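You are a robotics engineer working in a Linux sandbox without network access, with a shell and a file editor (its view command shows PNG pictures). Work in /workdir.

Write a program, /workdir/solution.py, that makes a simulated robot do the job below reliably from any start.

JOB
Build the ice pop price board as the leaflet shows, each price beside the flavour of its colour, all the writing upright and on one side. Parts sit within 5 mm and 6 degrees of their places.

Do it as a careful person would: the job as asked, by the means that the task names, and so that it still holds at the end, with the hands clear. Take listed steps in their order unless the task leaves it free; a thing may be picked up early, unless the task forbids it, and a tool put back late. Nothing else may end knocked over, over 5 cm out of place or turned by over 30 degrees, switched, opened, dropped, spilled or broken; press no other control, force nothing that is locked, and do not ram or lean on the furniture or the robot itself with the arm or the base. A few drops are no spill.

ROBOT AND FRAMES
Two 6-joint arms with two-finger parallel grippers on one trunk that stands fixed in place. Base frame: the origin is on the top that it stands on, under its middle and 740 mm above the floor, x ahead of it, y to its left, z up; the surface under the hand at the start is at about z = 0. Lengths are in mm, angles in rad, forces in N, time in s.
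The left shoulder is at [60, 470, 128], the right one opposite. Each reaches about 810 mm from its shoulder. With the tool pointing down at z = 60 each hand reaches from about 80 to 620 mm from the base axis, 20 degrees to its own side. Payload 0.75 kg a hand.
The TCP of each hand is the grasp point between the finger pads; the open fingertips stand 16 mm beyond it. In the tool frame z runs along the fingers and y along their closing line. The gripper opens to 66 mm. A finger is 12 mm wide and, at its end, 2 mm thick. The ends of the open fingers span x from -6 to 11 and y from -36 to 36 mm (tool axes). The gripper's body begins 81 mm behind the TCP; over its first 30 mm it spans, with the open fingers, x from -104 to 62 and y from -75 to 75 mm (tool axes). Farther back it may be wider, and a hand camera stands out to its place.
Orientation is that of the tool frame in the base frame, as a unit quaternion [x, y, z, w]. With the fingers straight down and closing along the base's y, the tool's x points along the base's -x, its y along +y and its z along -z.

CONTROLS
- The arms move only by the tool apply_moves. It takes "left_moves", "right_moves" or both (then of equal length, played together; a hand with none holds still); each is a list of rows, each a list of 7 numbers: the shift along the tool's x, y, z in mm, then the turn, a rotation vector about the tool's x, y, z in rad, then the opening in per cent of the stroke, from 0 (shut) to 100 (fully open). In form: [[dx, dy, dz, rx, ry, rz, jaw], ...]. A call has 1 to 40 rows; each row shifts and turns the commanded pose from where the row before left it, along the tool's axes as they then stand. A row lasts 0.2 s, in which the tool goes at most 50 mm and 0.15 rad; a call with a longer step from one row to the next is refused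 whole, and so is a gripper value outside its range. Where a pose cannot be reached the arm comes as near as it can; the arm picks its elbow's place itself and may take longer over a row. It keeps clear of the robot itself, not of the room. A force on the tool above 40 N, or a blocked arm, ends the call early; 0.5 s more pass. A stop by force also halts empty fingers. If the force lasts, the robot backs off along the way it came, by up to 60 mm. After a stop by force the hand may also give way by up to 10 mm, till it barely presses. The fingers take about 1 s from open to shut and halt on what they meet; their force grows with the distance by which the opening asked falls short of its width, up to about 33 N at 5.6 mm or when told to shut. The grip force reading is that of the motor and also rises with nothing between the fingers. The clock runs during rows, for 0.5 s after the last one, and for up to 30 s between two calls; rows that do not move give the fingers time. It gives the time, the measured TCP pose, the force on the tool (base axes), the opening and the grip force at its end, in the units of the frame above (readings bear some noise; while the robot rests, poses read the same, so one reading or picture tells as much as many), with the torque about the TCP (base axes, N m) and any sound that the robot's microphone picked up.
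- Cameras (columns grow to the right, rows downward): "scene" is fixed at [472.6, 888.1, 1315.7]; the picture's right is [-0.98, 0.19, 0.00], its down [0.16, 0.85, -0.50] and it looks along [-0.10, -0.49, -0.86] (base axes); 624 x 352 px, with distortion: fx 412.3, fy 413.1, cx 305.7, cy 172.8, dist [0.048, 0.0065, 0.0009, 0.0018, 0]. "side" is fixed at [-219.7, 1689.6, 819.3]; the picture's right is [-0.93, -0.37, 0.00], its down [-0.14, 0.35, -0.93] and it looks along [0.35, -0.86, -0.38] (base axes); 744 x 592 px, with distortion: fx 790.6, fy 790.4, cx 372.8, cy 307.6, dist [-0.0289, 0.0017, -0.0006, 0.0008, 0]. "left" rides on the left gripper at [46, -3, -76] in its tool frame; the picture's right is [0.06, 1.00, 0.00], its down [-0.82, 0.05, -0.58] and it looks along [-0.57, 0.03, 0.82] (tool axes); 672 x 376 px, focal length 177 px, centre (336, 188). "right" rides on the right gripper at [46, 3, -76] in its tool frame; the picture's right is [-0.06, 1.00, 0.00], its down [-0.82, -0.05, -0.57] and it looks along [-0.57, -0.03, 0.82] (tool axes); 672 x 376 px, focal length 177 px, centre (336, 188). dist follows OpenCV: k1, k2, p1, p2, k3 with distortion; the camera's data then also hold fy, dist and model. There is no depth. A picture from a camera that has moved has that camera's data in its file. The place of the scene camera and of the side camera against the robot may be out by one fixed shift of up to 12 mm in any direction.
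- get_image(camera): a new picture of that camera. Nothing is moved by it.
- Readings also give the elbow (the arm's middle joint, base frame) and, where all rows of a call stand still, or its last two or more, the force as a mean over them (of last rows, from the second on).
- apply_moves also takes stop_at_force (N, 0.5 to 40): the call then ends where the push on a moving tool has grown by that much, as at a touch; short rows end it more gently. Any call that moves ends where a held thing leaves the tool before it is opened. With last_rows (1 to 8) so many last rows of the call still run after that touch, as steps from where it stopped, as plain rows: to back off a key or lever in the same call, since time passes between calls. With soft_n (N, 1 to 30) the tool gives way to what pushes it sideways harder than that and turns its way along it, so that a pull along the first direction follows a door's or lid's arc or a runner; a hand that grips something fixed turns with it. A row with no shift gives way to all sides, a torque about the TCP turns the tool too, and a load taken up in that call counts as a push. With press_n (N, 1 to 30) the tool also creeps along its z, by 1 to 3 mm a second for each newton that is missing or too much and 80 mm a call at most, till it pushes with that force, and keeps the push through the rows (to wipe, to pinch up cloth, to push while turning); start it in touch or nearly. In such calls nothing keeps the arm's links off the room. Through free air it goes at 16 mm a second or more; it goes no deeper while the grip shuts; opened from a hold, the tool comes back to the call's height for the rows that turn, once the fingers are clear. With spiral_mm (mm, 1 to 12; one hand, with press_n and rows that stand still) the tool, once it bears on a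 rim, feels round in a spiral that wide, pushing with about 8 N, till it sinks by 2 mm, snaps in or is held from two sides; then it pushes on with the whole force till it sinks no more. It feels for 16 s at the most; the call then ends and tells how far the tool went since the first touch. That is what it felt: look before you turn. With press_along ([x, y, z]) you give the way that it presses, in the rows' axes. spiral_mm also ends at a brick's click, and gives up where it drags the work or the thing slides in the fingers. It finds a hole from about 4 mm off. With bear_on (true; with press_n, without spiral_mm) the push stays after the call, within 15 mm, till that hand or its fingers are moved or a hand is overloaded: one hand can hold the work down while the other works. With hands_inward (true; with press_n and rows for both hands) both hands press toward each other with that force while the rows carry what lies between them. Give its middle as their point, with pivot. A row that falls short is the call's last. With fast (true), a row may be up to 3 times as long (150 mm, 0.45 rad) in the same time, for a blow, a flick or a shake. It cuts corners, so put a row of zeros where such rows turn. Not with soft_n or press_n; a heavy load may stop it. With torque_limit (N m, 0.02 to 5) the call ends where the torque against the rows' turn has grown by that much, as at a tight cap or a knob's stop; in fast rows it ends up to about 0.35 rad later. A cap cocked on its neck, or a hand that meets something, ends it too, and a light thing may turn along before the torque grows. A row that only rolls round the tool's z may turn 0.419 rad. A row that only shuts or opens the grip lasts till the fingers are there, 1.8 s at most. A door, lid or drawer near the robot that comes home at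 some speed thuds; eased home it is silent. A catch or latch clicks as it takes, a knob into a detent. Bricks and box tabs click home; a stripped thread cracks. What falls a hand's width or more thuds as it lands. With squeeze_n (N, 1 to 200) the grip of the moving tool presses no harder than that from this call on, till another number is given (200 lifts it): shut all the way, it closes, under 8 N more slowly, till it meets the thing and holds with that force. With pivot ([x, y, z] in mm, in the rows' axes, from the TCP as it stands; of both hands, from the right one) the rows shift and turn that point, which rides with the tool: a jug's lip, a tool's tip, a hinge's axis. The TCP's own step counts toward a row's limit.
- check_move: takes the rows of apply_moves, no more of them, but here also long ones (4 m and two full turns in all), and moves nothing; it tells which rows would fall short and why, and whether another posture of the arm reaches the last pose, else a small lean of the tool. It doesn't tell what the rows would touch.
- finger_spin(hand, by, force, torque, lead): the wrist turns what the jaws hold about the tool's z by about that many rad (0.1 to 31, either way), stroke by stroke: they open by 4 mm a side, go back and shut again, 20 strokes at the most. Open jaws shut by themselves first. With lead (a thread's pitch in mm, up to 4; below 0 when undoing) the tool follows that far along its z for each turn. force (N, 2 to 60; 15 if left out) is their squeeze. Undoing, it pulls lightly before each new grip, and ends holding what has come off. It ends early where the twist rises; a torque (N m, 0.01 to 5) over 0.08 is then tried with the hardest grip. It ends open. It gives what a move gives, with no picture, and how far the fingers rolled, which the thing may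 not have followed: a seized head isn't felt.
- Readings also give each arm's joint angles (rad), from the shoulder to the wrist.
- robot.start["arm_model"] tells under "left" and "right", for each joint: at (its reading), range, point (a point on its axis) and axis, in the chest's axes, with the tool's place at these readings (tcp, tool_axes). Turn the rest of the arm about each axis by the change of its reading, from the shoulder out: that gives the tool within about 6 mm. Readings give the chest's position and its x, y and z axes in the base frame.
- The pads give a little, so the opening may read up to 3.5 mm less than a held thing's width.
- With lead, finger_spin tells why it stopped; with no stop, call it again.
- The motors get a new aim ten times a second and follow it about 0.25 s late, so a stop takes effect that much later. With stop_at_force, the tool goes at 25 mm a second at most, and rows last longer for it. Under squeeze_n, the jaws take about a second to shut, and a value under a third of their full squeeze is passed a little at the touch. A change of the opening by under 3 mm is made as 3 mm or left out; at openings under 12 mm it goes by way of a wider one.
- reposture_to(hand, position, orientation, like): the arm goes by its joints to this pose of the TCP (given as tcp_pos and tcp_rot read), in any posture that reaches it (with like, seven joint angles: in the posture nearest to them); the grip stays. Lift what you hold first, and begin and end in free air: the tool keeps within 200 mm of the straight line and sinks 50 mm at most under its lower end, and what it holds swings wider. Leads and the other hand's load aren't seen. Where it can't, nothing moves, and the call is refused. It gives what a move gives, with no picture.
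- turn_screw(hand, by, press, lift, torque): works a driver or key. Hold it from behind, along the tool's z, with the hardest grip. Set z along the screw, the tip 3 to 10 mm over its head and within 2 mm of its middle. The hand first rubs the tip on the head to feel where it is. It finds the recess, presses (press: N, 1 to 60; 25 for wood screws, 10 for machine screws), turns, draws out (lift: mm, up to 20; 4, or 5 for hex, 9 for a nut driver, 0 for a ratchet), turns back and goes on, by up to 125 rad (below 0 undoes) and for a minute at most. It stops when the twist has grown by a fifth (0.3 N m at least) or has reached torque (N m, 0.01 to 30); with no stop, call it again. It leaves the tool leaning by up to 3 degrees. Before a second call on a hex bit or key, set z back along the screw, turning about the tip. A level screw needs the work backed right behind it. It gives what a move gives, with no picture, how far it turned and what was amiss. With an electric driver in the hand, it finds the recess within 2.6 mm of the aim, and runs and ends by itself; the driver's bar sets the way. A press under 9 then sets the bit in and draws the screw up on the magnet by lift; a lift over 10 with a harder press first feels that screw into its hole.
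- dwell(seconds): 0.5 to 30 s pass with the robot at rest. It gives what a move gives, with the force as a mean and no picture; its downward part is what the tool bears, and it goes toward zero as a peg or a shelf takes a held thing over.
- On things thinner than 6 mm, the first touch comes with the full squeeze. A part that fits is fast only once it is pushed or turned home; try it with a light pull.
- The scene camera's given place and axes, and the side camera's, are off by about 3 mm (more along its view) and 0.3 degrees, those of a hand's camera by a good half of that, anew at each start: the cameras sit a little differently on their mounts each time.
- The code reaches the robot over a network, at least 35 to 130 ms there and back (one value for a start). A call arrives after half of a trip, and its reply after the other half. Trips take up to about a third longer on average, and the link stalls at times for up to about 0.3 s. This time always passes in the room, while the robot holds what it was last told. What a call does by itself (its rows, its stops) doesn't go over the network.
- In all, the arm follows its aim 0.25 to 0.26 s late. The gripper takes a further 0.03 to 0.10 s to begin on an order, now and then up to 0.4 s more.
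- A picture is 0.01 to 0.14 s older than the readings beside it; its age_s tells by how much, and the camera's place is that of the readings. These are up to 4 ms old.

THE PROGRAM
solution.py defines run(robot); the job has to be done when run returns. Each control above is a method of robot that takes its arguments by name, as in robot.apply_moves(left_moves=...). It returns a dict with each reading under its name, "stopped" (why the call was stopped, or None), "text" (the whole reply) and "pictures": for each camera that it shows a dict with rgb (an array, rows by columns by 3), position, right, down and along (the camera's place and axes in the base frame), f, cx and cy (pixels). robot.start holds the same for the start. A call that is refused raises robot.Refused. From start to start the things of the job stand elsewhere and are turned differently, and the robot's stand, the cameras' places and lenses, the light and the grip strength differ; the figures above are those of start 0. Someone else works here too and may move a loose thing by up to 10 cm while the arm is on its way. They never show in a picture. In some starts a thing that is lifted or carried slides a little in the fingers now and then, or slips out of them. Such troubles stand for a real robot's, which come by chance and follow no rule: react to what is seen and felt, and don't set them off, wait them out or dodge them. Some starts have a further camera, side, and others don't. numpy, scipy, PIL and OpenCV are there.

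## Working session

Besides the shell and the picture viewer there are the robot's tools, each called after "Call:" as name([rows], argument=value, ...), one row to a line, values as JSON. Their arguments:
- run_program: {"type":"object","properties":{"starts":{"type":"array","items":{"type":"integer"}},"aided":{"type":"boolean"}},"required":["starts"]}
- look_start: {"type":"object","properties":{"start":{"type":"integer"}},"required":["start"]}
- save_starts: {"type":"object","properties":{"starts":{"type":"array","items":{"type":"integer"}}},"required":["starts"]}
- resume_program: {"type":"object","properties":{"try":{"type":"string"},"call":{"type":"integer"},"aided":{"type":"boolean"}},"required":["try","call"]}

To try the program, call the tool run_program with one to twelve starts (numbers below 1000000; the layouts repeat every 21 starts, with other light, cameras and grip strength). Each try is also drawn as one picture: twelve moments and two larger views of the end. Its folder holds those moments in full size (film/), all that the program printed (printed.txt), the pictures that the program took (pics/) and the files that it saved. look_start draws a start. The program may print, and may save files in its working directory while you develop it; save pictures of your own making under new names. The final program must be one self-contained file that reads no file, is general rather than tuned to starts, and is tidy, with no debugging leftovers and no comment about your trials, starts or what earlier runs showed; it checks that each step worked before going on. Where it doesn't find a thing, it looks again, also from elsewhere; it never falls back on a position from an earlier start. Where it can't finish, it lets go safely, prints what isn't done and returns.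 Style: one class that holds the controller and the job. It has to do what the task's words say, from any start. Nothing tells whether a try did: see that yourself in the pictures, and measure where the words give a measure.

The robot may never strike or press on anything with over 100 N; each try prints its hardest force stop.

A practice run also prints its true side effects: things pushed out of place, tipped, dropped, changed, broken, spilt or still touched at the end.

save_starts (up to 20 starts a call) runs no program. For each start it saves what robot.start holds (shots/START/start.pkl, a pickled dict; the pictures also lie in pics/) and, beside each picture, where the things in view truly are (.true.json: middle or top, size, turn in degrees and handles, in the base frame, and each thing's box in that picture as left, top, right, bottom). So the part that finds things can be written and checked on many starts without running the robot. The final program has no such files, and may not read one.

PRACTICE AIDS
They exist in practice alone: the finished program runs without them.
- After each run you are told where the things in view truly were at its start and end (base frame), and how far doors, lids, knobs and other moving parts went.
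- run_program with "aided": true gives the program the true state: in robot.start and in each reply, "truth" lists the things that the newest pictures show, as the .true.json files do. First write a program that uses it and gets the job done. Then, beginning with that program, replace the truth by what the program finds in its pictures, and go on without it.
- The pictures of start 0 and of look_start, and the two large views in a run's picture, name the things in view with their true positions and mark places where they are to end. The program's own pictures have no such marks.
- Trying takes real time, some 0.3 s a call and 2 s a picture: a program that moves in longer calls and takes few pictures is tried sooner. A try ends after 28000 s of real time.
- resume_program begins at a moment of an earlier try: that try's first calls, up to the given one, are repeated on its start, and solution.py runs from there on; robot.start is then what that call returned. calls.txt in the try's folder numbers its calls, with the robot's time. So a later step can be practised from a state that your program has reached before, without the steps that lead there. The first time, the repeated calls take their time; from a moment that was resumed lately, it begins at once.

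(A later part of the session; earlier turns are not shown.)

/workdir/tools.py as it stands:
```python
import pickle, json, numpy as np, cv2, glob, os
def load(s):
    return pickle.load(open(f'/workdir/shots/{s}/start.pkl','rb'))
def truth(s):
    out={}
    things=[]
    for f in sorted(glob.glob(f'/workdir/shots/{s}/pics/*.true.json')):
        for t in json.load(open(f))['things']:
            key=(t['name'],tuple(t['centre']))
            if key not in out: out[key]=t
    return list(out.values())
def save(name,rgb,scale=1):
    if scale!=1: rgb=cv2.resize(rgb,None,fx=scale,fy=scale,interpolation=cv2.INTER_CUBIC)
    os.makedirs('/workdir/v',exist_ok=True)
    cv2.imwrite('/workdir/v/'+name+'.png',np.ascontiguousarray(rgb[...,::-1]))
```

View /workdir/v/a.png

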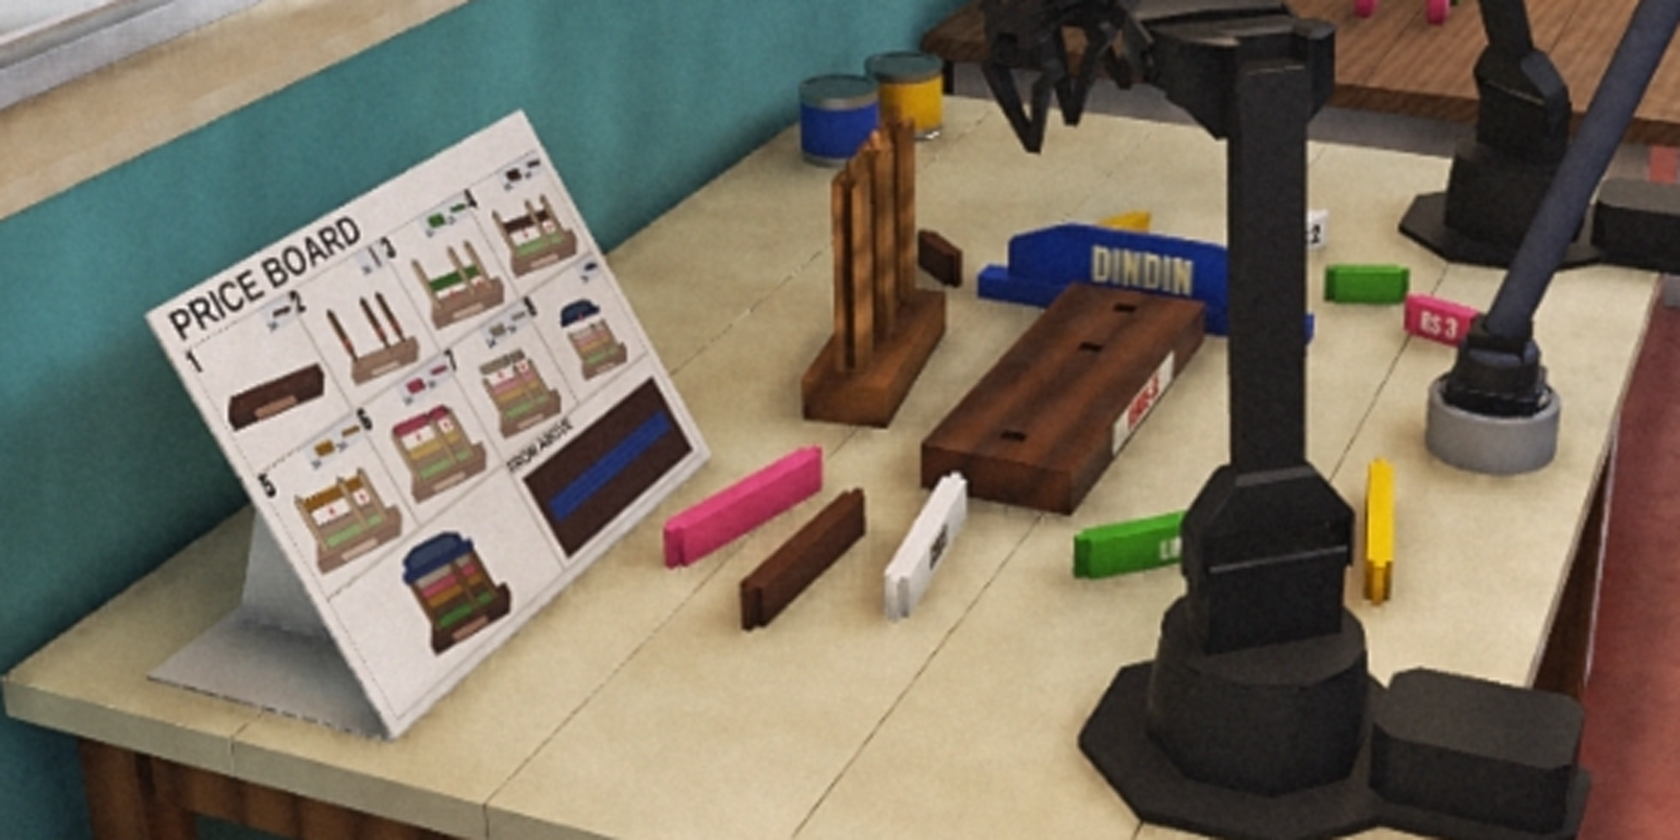

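View /workdir/v/b.png

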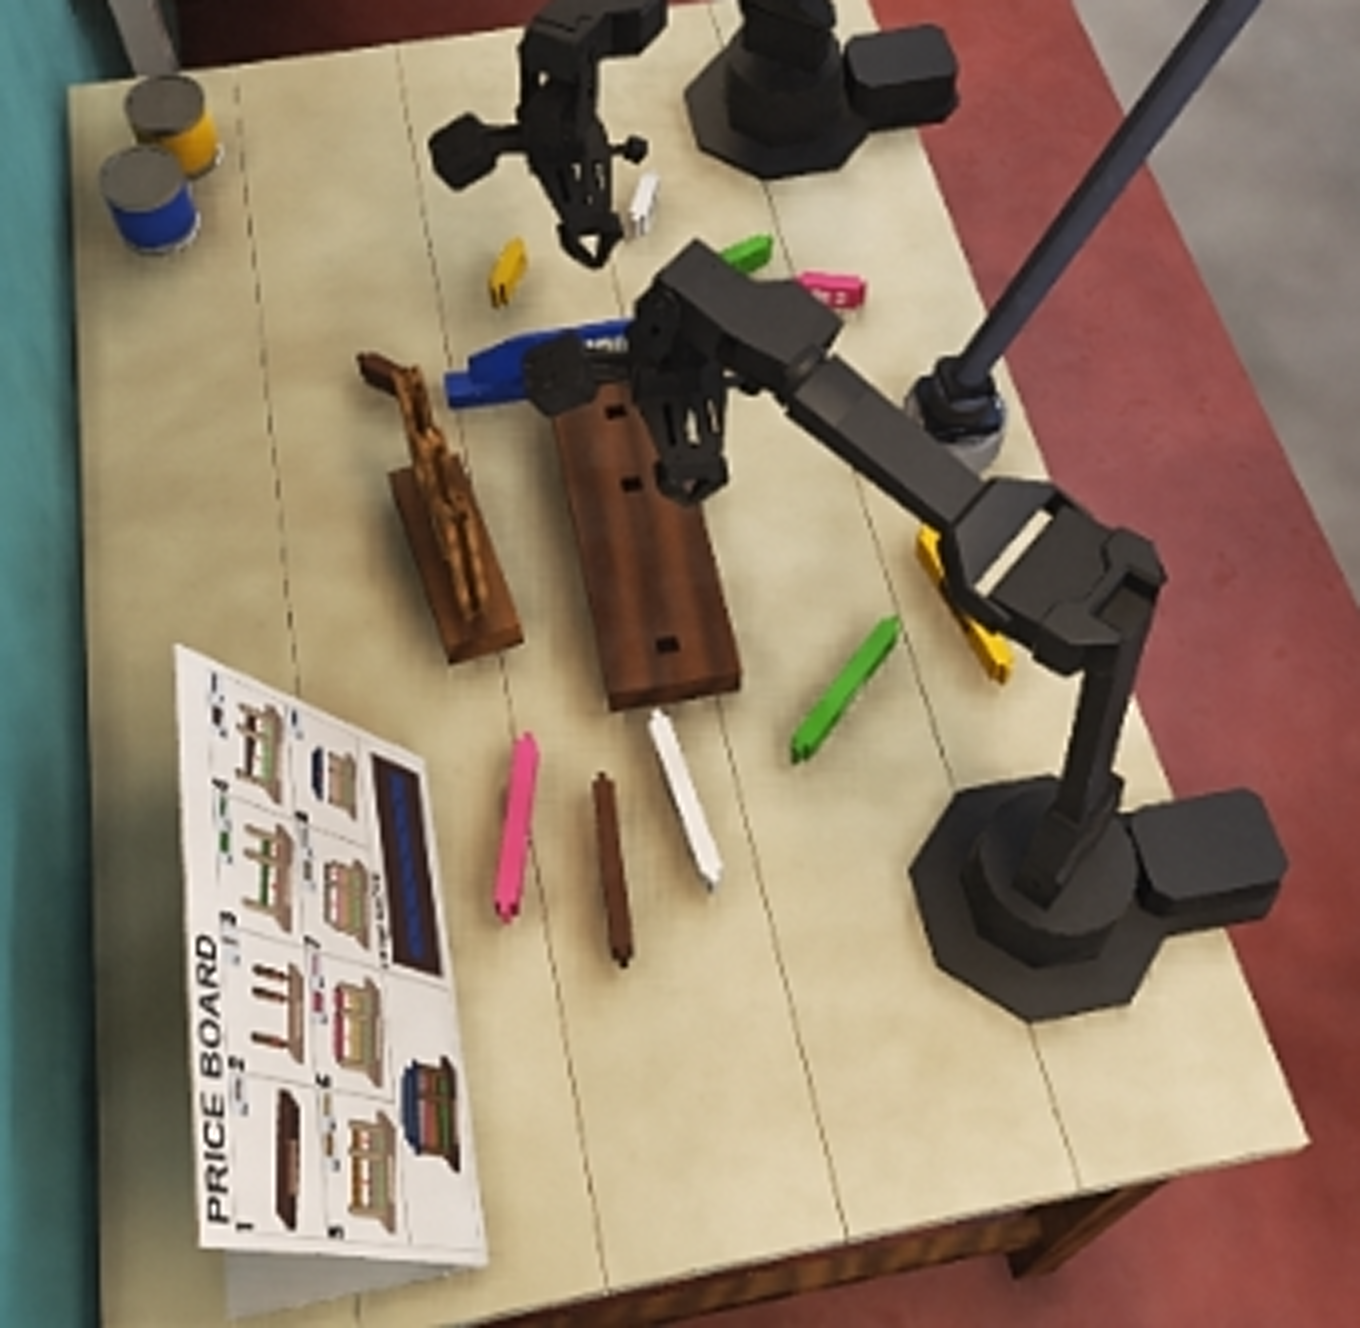

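```bash
cd /workdir; python3 -c "
from tools import *
for i in range(20):
    print('---',i)
    for t in truth(i): print('   ',t['name'],t['centre'],t['size'],t['yaw'],t['tilt'], {k:v for k,v in t.items() if k not in ('name','centre','size','yaw','tilt','foot_top_z','box')} or '')
" | head -150; python3 -c "
from tools import *
for k in range(0,20,10):
    ims=[load(i)['pictures']['scene']['rgb'] for i in range(k,k+10)]+[np.zeros((352,624,3),np.uint8)]*2
    save('m%d'%k,np.vstack([np.hstack(ims[j:j+3]) for j in range(0,12,3)]))
"
```

```text
--- 0
    price board foot [321.0, 64.0, 20.0] [340.0, 120.0, 40.0] -90.0 0 
    grooved post [486.0, 122.0, 110.0] [26.0, 24.0, 206.0] -82.0 0 
    grooved post [496.0, 53.0, 110.0] [26.0, 24.0, 206.0] -82.0 0 
    grooved post [506.0, -16.0, 110.0] [26.0, 24.0, 206.0] -82.0 0 
    coconut slat [336.0, 335.0, 16.0] [164.0, 18.0, 32.0] -84.0 0 
    white price tile [238.0, -347.0, 16.0] [74.0, 18.0, 32.0] -115.0 0 
    strawberry slat [480.0, 329.0, 16.0] [164.0, 18.0, 32.0] 74.0 0 
    pink price tile [74.0, -193.0, 16.0] [74.0, 18.0, 32.0] 162.0 0 
    mango slat [46.0, 194.0, 16.0] [164.0, 18.0, 32.0] 102.0 0 
    yellow price tile [395.0, -281.0, 16.0] [74.0, 18.0, 32.0] 60.0 0 
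    chocolate slat [407.0, 383.0, 16.0] [164.0, 18.0, 32.0] 86.0 0 
    brown price tile [529.0, -168.0, 16.0] [74.0, 18.0, 32.0] -41.0 0 
    lime slat [173.0, 257.0, 16.0] [164.0, 18.0, 32.0] -137.0 0 
    green price tile [154.0, -251.0, 16.0] [74.0, 18.0, 32.0] 20.0 0 
    headboard [328.0, -143.0, 39.0] [300.0, 30.0, 78.0] 180.0 0 
    post block [496.0, 53.0, 19.0] [200.0, 70.0, 37.0] -82.0 0 
--- 1
    price board foot [300.0, 42.0, 20.0] [340.0, 120.0, 40.0] -90.0 0 
    grooved post [526.0, 102.0, 110.0] [26.0, 24.0, 206.0] -115.0 0 
    grooved post [496.0, 39.0, 110.0] [26.0, 24.0, 206.0] -115.0 0 
    grooved post [466.0, -24.0, 110.0] [26.0, 24.0, 206.0] -115.0 0 
    coconut slat [306.0, 372.0, 16.0] [164.0, 18.0, 32.0] -81.0 0 
    white price tile [306.0, -348.0, 16.0] [74.0, 18.0, 32.0] 99.0 0 
    strawberry slat [477.0, 292.0, 16.0] [164.0, 18.0, 32.0] -92.0 0 
    pink price tile [95.0, -204.0, 16.0] [74.0, 18.0, 32.0] 101.0 0 
    mango slat [230.0, 392.0, 16.0] [164.0, 18.0, 32.0] 89.0 0 
    yellow price tile [572.0, -329.0, 16.0] [74.0, 18.0, 32.0] 109.0 0 
    chocolate slat [397.0, 322.0, 16.0] [164.0, 18.0, 32.0] 95.0 0 
    brown price tile [172.0, -150.0, 16.0] [74.0, 18.0, 32.0] 85.0 0 
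    lime slat [63.0, 135.0, 16.0] [164.0, 18.0, 32.0] 77.0 0 
    green price tile [363.0, -234.0, 16.0] [74.0, 18.0, 32.0] -153.0 0 
    headboard [454.0, -275.0, 39.0] [300.0, 30.0, 78.0] -87.0 0 
    post block [496.0, 39.0, 19.0] [200.0, 70.0, 37.0] -115.0 0 
--- 2
    price board foot [328.0, 35.0, 20.0] [340.0, 120.0, 40.0] -82.0 0 
    grooved post [551.0, 51.0, 110.0] [26.0, 24.0, 206.0] -119.0 0 
    grooved post [517.0, -10.0, 110.0] [26.0, 24.0, 206.0] -119.0 0 
    grooved post [484.0, -71.0, 110.0] [26.0, 24.0, 206.0] -119.0 0 
    coconut slat [340.0, 442.0, 16.0] [164.0, 18.0, 32.0] -87.0 0 
    white price tile [424.0, -238.0, 16.0] [74.0, 18.0, 32.0] -118.0 0 
    strawberry slat [526.0, 290.0, 16.0] [164.0, 18.0, 32.0] -97.0 0 
    pink price tile [158.0, -113.0, 16.0] [74.0, 18.0, 32.0] 122.0 0 
    mango slat [87.0, 165.0, 16.0] [164.0, 18.0, 32.0] 87.0 0 
    yellow price tile [524.0, -264.0, 16.0] [74.0, 18.0, 32.0] -28.0 0 
    chocolate slat [447.0, 333.0, 16.0] [164.0, 18.0, 32.0] -82.0 0 
    brown price tile [57.0, -241.0, 16.0] [74.0, 18.0, 32.0] 97.0 0 
    lime slat [217.0, 306.0, 16.0] [164.0, 18.0, 32.0] -116.0 0 
    green price tile [305.0, -215.0, 16.0] [74.0, 18.0, 32.0] -162.0 0 
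    headboard [338.0, -422.0, 39.0] [300.0, 30.0, 78.0] -11.0 0 
    post block [517.0, -10.0, 19.0] [200.0, 70.0, 37.0] -119.0 0 
--- 3
    price board foot [337.0, -34.0, 20.0] [340.0, 120.0, 40.0] 82.0 0 
    grooved post [489.0, -36.0, 110.0] [26.0, 24.0, 206.0] -91.0 0 
    grooved post [488.0, -106.0, 110.0] [26.0, 24.0, 206.0] -91.0 0 
    grooved post [486.0, -176.0, 110.0] [26.0, 24.0, 206.0] -91.0 0 
    coconut slat [327.0, 267.0, 16.0] [164.0, 18.0, 32.0] -69.0 0 
    white price tile [101.0, -248.0, 16.0] [74.0, 18.0, 32.0] 5.0 0 
    strawberry slat [483.0, 141.0, 16.0] [164.0, 18.0, 32.0] -95.0 0 
    pink price tile [190.0, -52.0, 16.0] [74.0, 18.0, 32.0] 61.0 0 
    mango slat [161.0, 62.0, 16.0] [164.0, 18.0, 32.0] 39.0 0 
    yellow price tile [67.0, -82.0, 16.0] [74.0, 18.0, 32.0] -30.0 0 
    chocolate slat [410.0, 277.0, 16.0] [164.0, 18.0, 32.0] -95.0 0 
    brown price tile [236.0, -338.0, 16.0] [74.0, 18.0, 32.0] -116.0 0 
    lime slat [145.0, 261.0, 16.0] [164.0, 18.0, 32.0] -135.0 0 
    green price tile [423.0, -276.0, 16.0] [74.0, 18.0, 32.0] 63.0 0 
    headboard [632.0, -315.0, 39.0] [300.0, 30.0, 78.0] 156.0 0 
    post block [488.0, -106.0, 19.0] [200.0, 70.0, 37.0] -91.0 0 
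--- 4
    price board foot [297.0, 47.0, 20.0] [340.0, 120.0, 40.0] -105.0 0 
    grooved post [488.0, 96.0, 110.0] [26.0, 24.0, 206.0] -90.0 0 
    grooved post [488.0, 26.0, 110.0] [26.0, 24.0, 206.0] -90.0 0 
    grooved post [488.0, -44.0, 110.0] [26.0, 24.0, 206.0] -90.0 0 
    coconut slat [342.0, 348.0, 16.0] [164.0, 18.0, 32.0] -80.0 0 
    white price tile [264.0, -242.0, 16.0] [74.0, 18.0, 32.0] -13.0 0 
    strawberry slat [549.0, 256.0, 16.0] [164.0, 18.0, 32.0] 98.0 0 
    pink price tile [72.0, -154.0, 16.0] [74.0, 18.0, 32.0] -94.0 0 
    mango slat [142.0, 269.0, 16.0] [164.0, 18.0, 32.0] -3.0 0 
    yellow price tile [597.0, -83.0, 16.0] [74.0, 18.0, 32.0] 86.0 0 
    chocolate slat [442.0, 382.0, 16.0] [164.0, 18.0, 32.0] -87.0 0 
    brown price tile [184.0, -361.0, 16.0] [74.0, 18.0, 32.0] 87.0 0 
    lime slat [262.0, 376.0, 16.0] [164.0, 18.0, 32.0] -89.0 0 
    green price tile [145.0, 123.0, 16.0] [74.0, 18.0, 32.0] -102.0 0 
    headboard [554.0, -305.0, 39.0] [300.0, 30.0, 78.0] 60.0 0 
    post block [488.0, 26.0, 19.0] [200.0, 70.0, 37.0] -90.0 0 
--- 5
    price board foot [334.0, -68.0, 20.0] [340.0, 120.0, 40.0] -85.0 0 
    grooved post [462.0, -70.0, 110.0] [26.0, 24.0, 206.0] -90.0 0 
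    grooved post [463.0, -140.0, 110.0] [26.0, 24.0, 206.0] -90.0 0 
    grooved post [463.0, -210.0, 110.0] [26.0, 24.0, 206.0] -90.0 0 
    coconut slat [294.0, 226.0, 16.0] [164.0, 18.0, 32.0] -123.0 0 
    white price tile [397.0, -431.0, 16.0] [74.0, 18.0, 32.0] -93.0 0 
    strawberry slat [484.0, 192.0, 16.0] [164.0, 18.0, 32.0] -73.0 0 
    pink price tile [202.0, -518.0, 16.0] [74.0, 18.0, 32.0] 89.0 0 
    mango slat [173.0, 291.0, 16.0] [164.0, 18.0, 32.0] 89.0 0 
    yellow price tile [204.0, -115.0, 16.0] [74.0, 18.0, 32.0] 127.0 0 
    chocolate slat [395.0, 208.0, 16.0] [164.0, 18.0, 32.0] -99.0 0 
    brown price tile [113.0, -189.0, 16.0] [74.0, 18.0, 32.0] -60.0 0 
    lime slat [193.0, 69.0, 16.0] [164.0, 18.0, 32.0] -74.0 0 
    green price tile [402.0, -305.0, 16.0] [74.0, 18.0, 32.0] -55.0 0 
    headboard [561.0, -178.0, 39.0] [300.0, 30.0, 78.0] -102.0 0 
    post block [463.0, -140.0, 19.0] [200.0, 70.0, 37.0] -90.0 0 
--- 6
    price board foot [334.0, -64.0, 20.0] [340.0, 120.0, 40.0] -90.0 0 
    grooved post [508.0, 20.0, 110.0] [26.0, 24.0, 206.0] -75.0 0 
    grooved post [526.0, -48.0, 110.0] [26.0, 24.0, 206.0] -75.0 0 
    grooved post [544.0, -115.0, 110.0] [26.0, 24.0, 206.0] -75.0 0 
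    coconut slat [520.0, 388.0, 16.0] [164.0, 18.0, 32.0] 79.0 0 
    white price tile [345.0, -539.0, 16.0] [74.0, 18.0, 32.0] 122.0 0 
    strawberry slat [500.0, 195.0, 16.0] [164.0, 18.0, 32.0] 134.0 0 
    pink price tile [538.0, -305.0, 16.0] [74.0, 18.0, 32.0] 55.0 0 
    mango slat [235.0, 364.0, 16.0] [164.0, 18.0, 32.0] 80.0 0 
    yellow price tile [455.0, -261.0, 16.0] [74.0, 18.0, 32.0] -100.0 0 
    chocolate slat [384.0, 373.0, 16.0] [164.0, 18.0, 32.0] -61.0 0 
    brown price tile [138.0, -343.0, 16.0] [74.0, 18.0, 32.0] 22.0 0 
    lime slat [136.0, 55.0, 16.0] [164.0, 18.0, 32.0] -3.0 0 
    green price tile [218.0, -252.0, 16.0] [74.0, 18.0, 32.0] -17.0 0 
    headboard [398.0, -421.0, 39.0] [300.0, 30.0, 78.0] -6.0 0 
    post block [526.0, -48.0, 19.0] [200.0, 70.0, 37.0] -75.0 0 
--- 7
    price board foot [264.0, -2.0, 20.0] [340.0, 120.0, 40.0] 96.0 0 
    grooved post [525.0, 33.0, 110.0] [26.0, 24.0, 206.0] -113.0 0 
    grooved post [498.0, -31.0, 110.0] [26.0, 24.0, 206.0] -113.0 0 
    grooved post [472.0, -96.0, 110.0] [26.0, 24.0, 206.0] -113.0 0 
    coconut slat [335.0, 393.0, 16.0] [164.0, 18.0, 32.0] -90.0 0 
    white price tile [385.0, -122.0, 16.0] [74.0, 18.0, 32.0] -94.0 0 
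    strawberry slat [475.0, 377.0, 16.0] [164.0, 18.0, 32.0] -98.0 0 
    pink price tile [56.0, -175.0, 16.0] [74.0, 18.0, 32.0] 86.0 0 
    mango slat [59.0, 142.0, 16.0] [164.0, 18.0, 32.0] -41.0 0 
    yellow price tile [381.0, -23.0, 16.0] [74.0, 18.0, 32.0] 95.0 0 
    chocolate slat [400.0, 364.0, 16.0] [164.0, 18.0, 32.0] -111.0 0 
    brown price tile [71.0, -67.0, 16.0] [74.0, 18.0, 32.0] 75.0 0 
    lime slat [263.0, 367.0, 16.0] [164.0, 18.0, 32.0] -101.0 0 
    green price tile [576.0, -203.0, 16.0] [74.0, 18.0, 32.0] 82.0 0 
    headboard [393.0, -355.0, 39.0] [300.0, 30.0, 78.0] -8.0 0 
    yellow enamel tin [718.0, -530.0, 38.0] [84.0, 84.0, 76.0] -90.0 0 
--- 8
    price board foot [281.0, -55.0, 20.0] [340.0, 120.0, 40.0] -95.0 0 
    grooved post [512.0, 47.0, 110.0] [26.0, 24.0, 206.0] -96.0 0 
    grooved post [505.0, -23.0, 110.0] [26.0, 24.0, 206.0] -96.0 0 
    grooved post [498.0, -93.0, 110.0] [26.0, 24.0, 206.0] -96.0 0 
    coconut slat [301.0, 190.0, 16.0] [164.0, 18.0, 32.0] -170.0 0 
    white price tile [148.0, -232.0, 16.0] [74.0, 18.0, 32.0] -64.0 0 
    strawberry slat [450.0, 379.0, 16.0] [164.0, 18.0, 32.0] -179.0 0 
    pink price tile [91.0, 1.0, 16.0] [74.0, 18.0, 32.0] 114.0 0 
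    mango slat [240.0, 387.0, 16.0] [164.0, 18.0, 32.0] 3.0 0 
    yellow price tile [493.0, -463.0, 16.0] [74.0, 18.0, 32.0] -4.0 0 
    chocolate slat [471.0, 190.0, 16.0] [164.0, 18.0, 32.0] -101.0 0 
    brown price tile [256.0, -441.0, 16.0] [74.0, 18.0, 32.0] 168.0 0 
    lime slat [105.0, 128.0, 16.0] [164.0, 18.0, 32.0] -50.0 0 Exception ignored on flushing sys.stdout:
BrokenPipeError: [Errno 32] Broken pipe
```

View /workdir/v/m0.png

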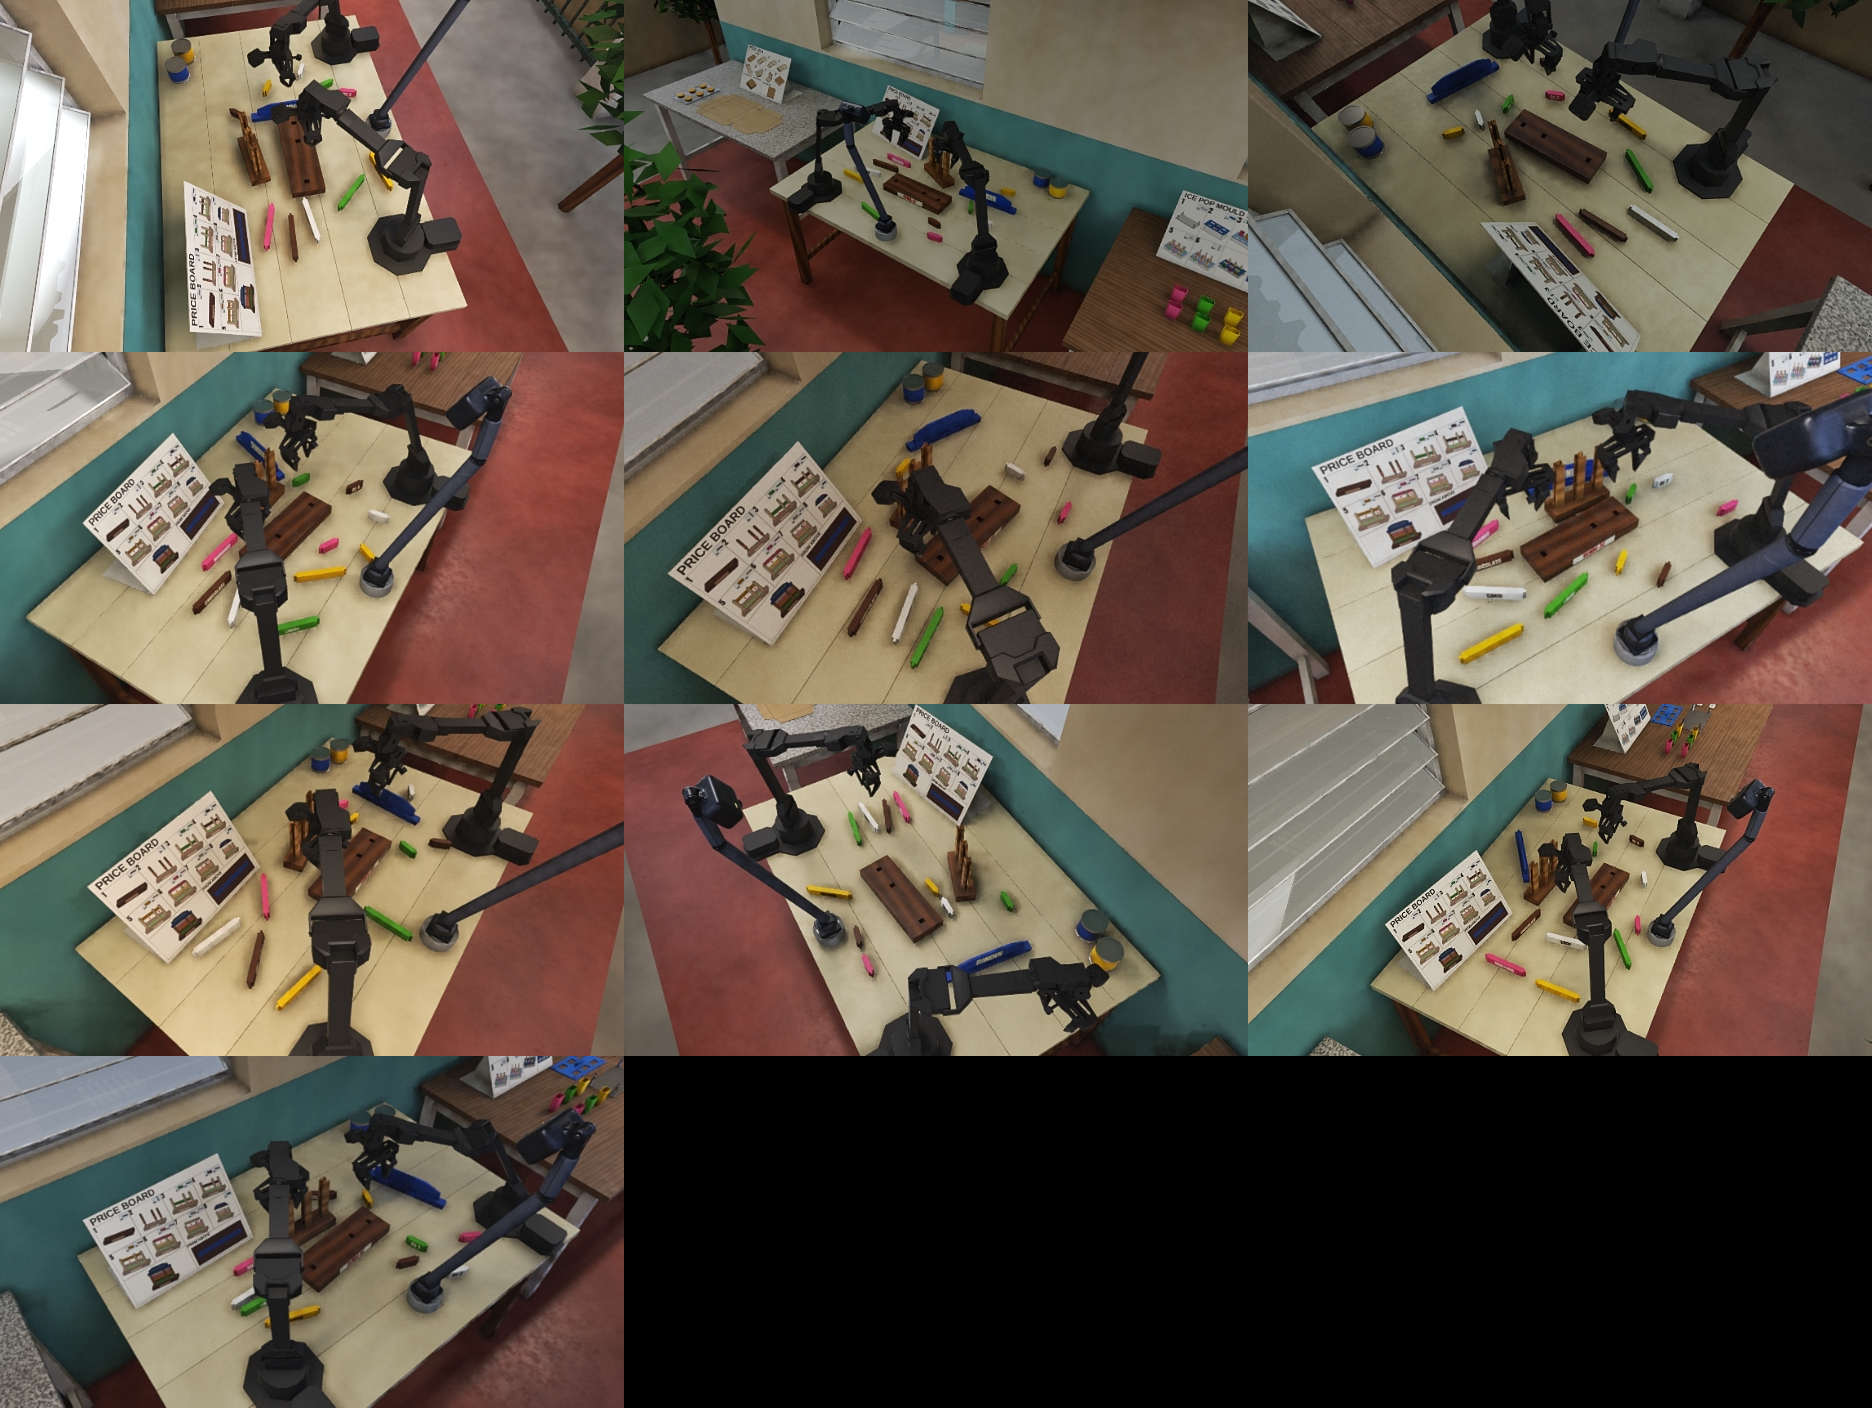

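View /workdir/v/m10.png

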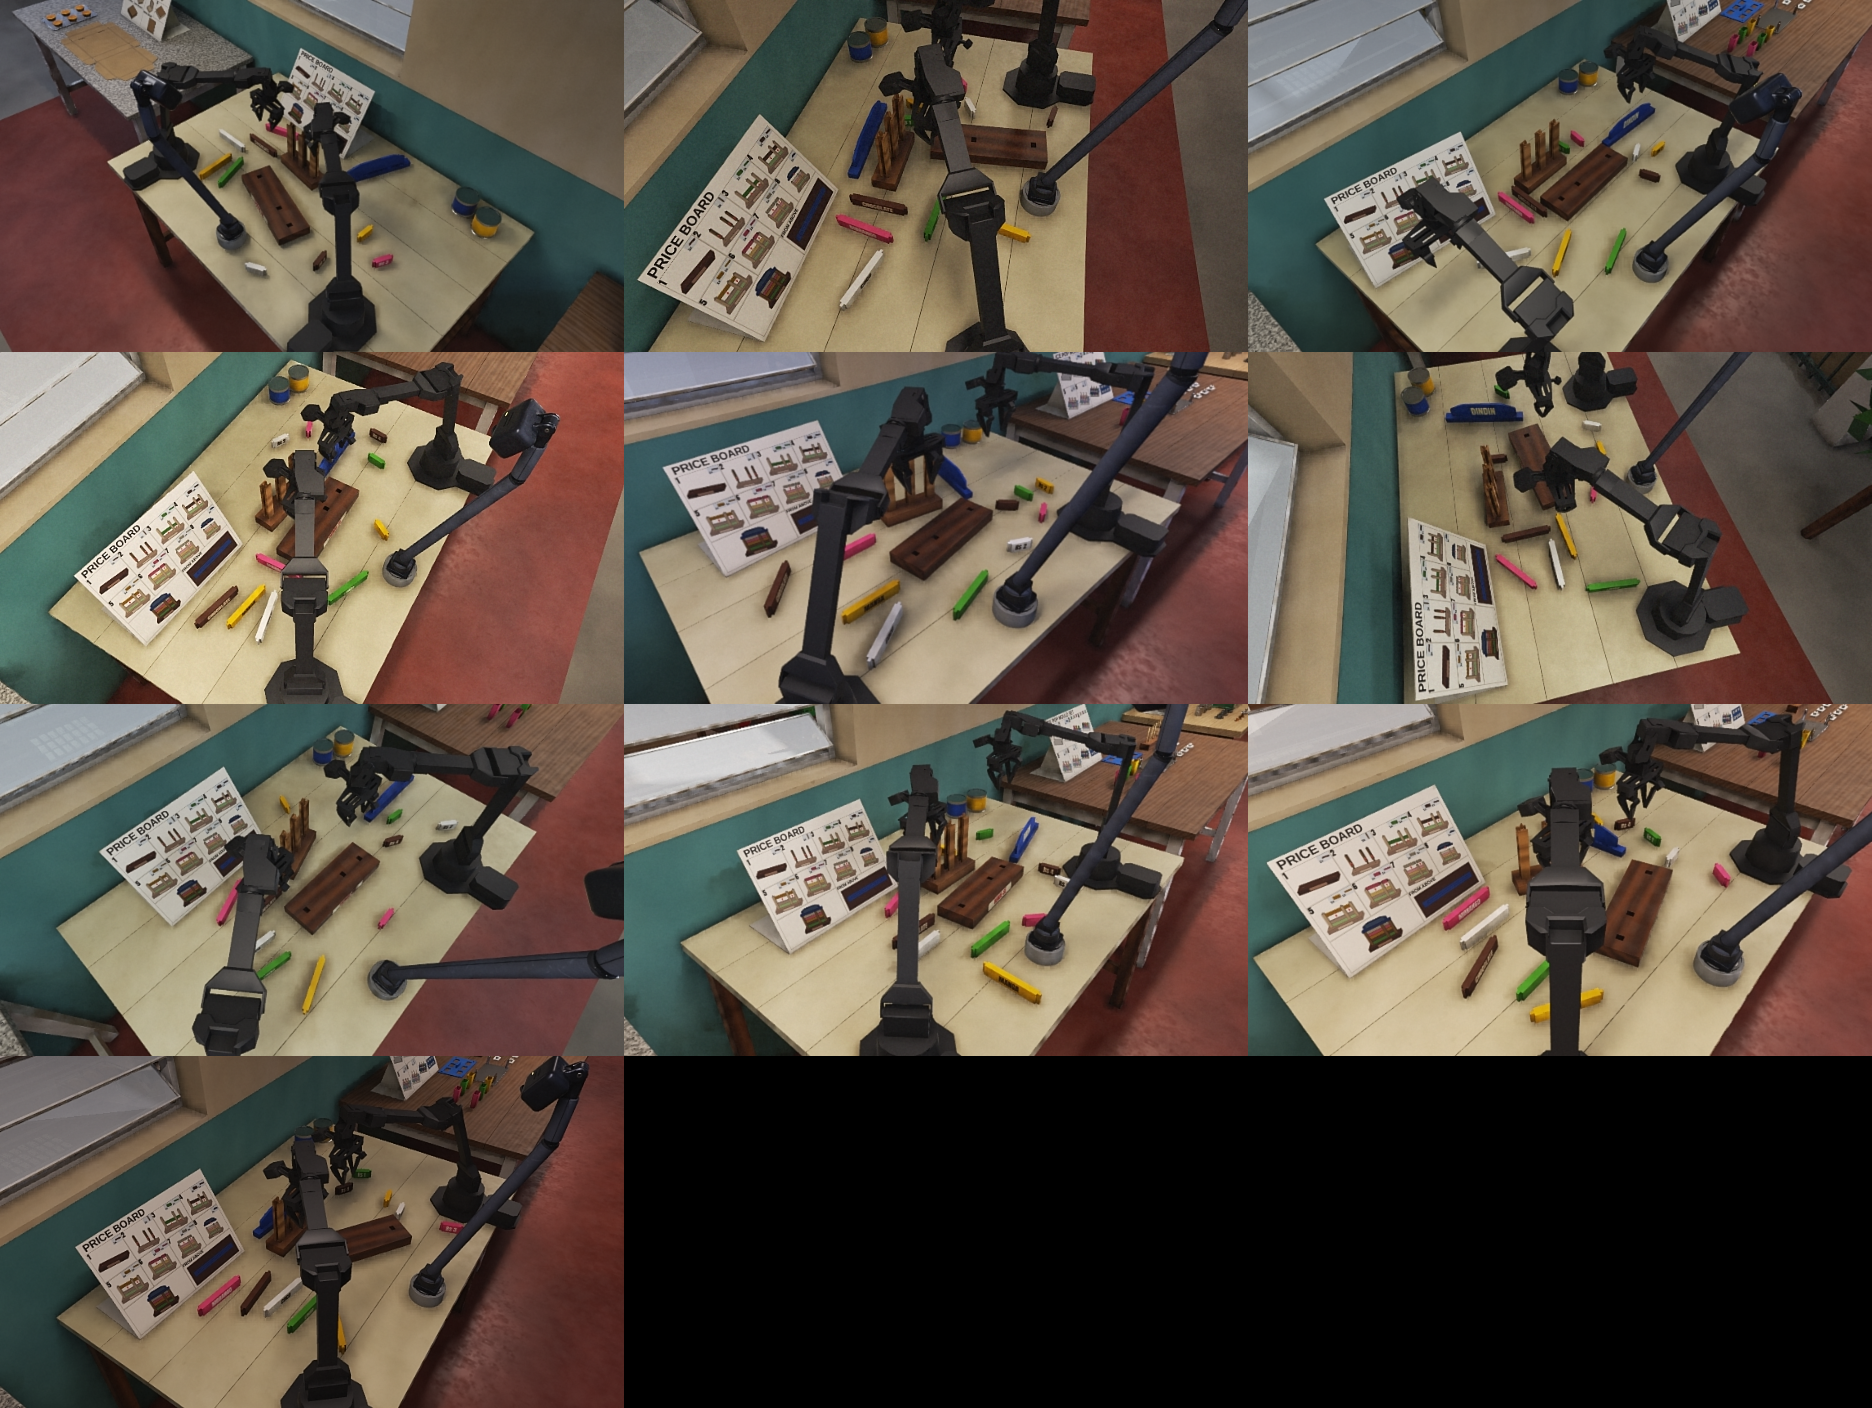

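```bash
cd /workdir; cat > plan.py <<'E'
from tools import *
col={'coconut':(255,255,255),'white':(255,255,255),'strawberry':(255,80,160),'pink':(255,80,160),'mango':(255,210,0),'yellow':(255,210,0),'chocolate':(110,60,30),'brown':(110,60,30),'lime':(60,190,40),'green':(60,190,40),'headboard':(30,60,220),'price':(150,90,50),'grooved':(230,150,70),'post':(120,80,40),'blue':(0,0,255)}
def draw(things,sc=0.36,label=''):
    im=np.full((int(950*sc),int(1300*sc),3),150,np.uint8)
    P=lambda x,y:(int((650-y)*sc),int((830-x)*sc))
    for t in sorted(things,key=lambda t:t['centre'][2]):
        c=np.array(t['centre'][:2]);a=np.radians(t['yaw']);u=np.array([np.cos(a),np.sin(a)]);v=np.array([-u[1],u[0]])
        L,W=t['size'][0]/2,t['size'][1]/2
        pts=np.array([P(*(c+u*L*i+v*W*j)) for i,j in((1,1),(1,-1),(-1,-1),(-1,1))])
        cv2.fillPoly(im,[pts],col.get(t['name'].split()[0],(0,0,0)))
        cv2.line(im,P(*c),P(*(c-v*(W+25))),(0,0,0),1)
    for y in(470,-470): cv2.circle(im,P(60,y),int(100*sc),(0,0,0),-1)
    cv2.circle(im,P(0,0),int(45*sc),(60,60,60),-1)
    cv2.putText(im,label,(5,20),0,0.7,(0,0,0),2)
    im[-1]=0;im[:,-1]=0
    return im
if __name__=='__main__':
    ims=[draw(truth(i),label=str(i)) for i in range(20)]
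    save('plan',np.vstack([np.hstack(ims[j:j+4]) for j in range(0,20,4)]))
    names=set()
    for i in range(20):
        for t in truth(i): names.add((t['name'],tuple(t['size']),t['tilt'],t['centre'][2]))
    for n in sorted(names): print(n)
    for i in range(20):
        print(i,[(t['name'][:5],t['centre'][:2],t['yaw']) for t in truth(i) if t['name'] in('price board foot','post block','headboard')])
E
python3 plan.py
```

```text
('brown price tile', (74.0, 18.0, 32.0), 0, 16.0)
('chocolate slat', (164.0, 18.0, 32.0), 0, 16.0)
('coconut slat', (164.0, 18.0, 32.0), 0, 16.0)
('green price tile', (74.0, 18.0, 32.0), 0, 16.0)
('grooved post', (26.0, 24.0, 206.0), 0, 110.0)
('headboard', (300.0, 30.0, 78.0), 0, 39.0)
('lime slat', (164.0, 18.0, 32.0), 0, 16.0)
('mango slat', (164.0, 18.0, 32.0), 0, 16.0)
('pink price tile', (74.0, 18.0, 32.0), 0, 16.0)
('post block', (200.0, 70.0, 37.0), 0, 19.0)
('price board foot', (340.0, 120.0, 40.0), 0, 20.0)
('price board leaflet', (420.0, 193.0, 265.0), 0, 133.0)
('strawberry slat', (164.0, 18.0, 32.0), 0, 16.0)
('white price tile', (74.0, 18.0, 32.0), 0, 16.0)
('yellow enamel tin', (84.0, 84.0, 76.0), 0, 38.0)
('yellow price tile', (74.0, 18.0, 32.0), 0, 16.0)
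0 [('price', [321.0, 64.0], -90.0), ('headb', [328.0, -143.0], 180.0), ('post ', [496.0, 53.0], -82.0)]
1 [('price', [300.0, 42.0], -90.0), ('headb', [454.0, -275.0], -87.0), ('post ', [496.0, 39.0], -115.0)]
2 [('price', [328.0, 35.0], -82.0), ('headb', [338.0, -422.0], -11.0), ('post ', [517.0, -10.0], -119.0)]
3 [('price', [337.0, -34.0], 82.0), ('headb', [632.0, -315.0], 156.0), ('post ', [488.0, -106.0], -91.0)]
4 [('price', [297.0, 47.0], -105.0), ('headb', [554.0, -305.0], 60.0), ('post ', [488.0, 26.0], -90.0)]
5 [('price', [334.0, -68.0], -85.0), ('headb', [561.0, -178.0], -102.0), ('post ', [463.0, -140.0], -90.0)]
6 [('price', [334.0, -64.0], -90.0), ('headb', [398.0, -421.0], -6.0), ('post ', [526.0, -48.0], -75.0)]
7 [('price', [264.0, -2.0], 96.0), ('headb', [393.0, -355.0], -8.0)]
8 [('price', [281.0, -55.0], -95.0), ('headb', [670.0, -132.0], -53.0), ('post ', [505.0, -23.0], -96.0)]
9 [('price', [286.0, 74.0], -83.0), ('headb', [353.0, -286.0], 19.0), ('post ', [418.0, 115.0], -90.0)]
10 [('price', [201.0, 6.0], -106.0), ('headb', [600.0, -140.0], 158.0), ('post ', [400.0, 62.0], -95.0)]
11 [('price', [167.0, -151.0], 8.0), ('headb', [531.0, -94.0], 92.0), ('post ', [428.0, -30.0], -90.0)]
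12 [('price', [354.0, -144.0], 90.0), ('headb', [405.0, -490.0], -94.0)]
13 [('price', [303.0, -30.0], -90.0), ('headb', [401.0, -300.0], 91.0), ('post ', [447.0, -26.0], -96.0)]
14 [('price', [301.0, -64.0], 100.0), ('headb', [552.0, -319.0], -15.0), ('post ', [477.0, -82.0], -101.0)]
15 [('price', [333.0, -141.0], 101.0), ('headb', [497.0, -421.0], 169.0), ('post ', [510.0, -38.0], -93.0)]
16 [('price', [303.0, -130.0], -90.0), ('headb', [404.0, -589.0], 91.0), ('post ', [488.0, -145.0], -71.0)]
17 [('price', [277.0, -117.0], -84.0), ('headb', [349.0, -493.0], -75.0), ('post ', [421.0, -128.0], -91.0)]
18 [('price', [240.0, -24.0], 107.0), ('headb', [551.0, -191.0], -172.0), ('post ', [500.0, 29.0], -117.0)]
19 [('price', [268.0, -63.0], 56.0), ('headb', [557.0, -68.0], 85.0), ('post ', [475.0, 7.0], -90.0)]
```

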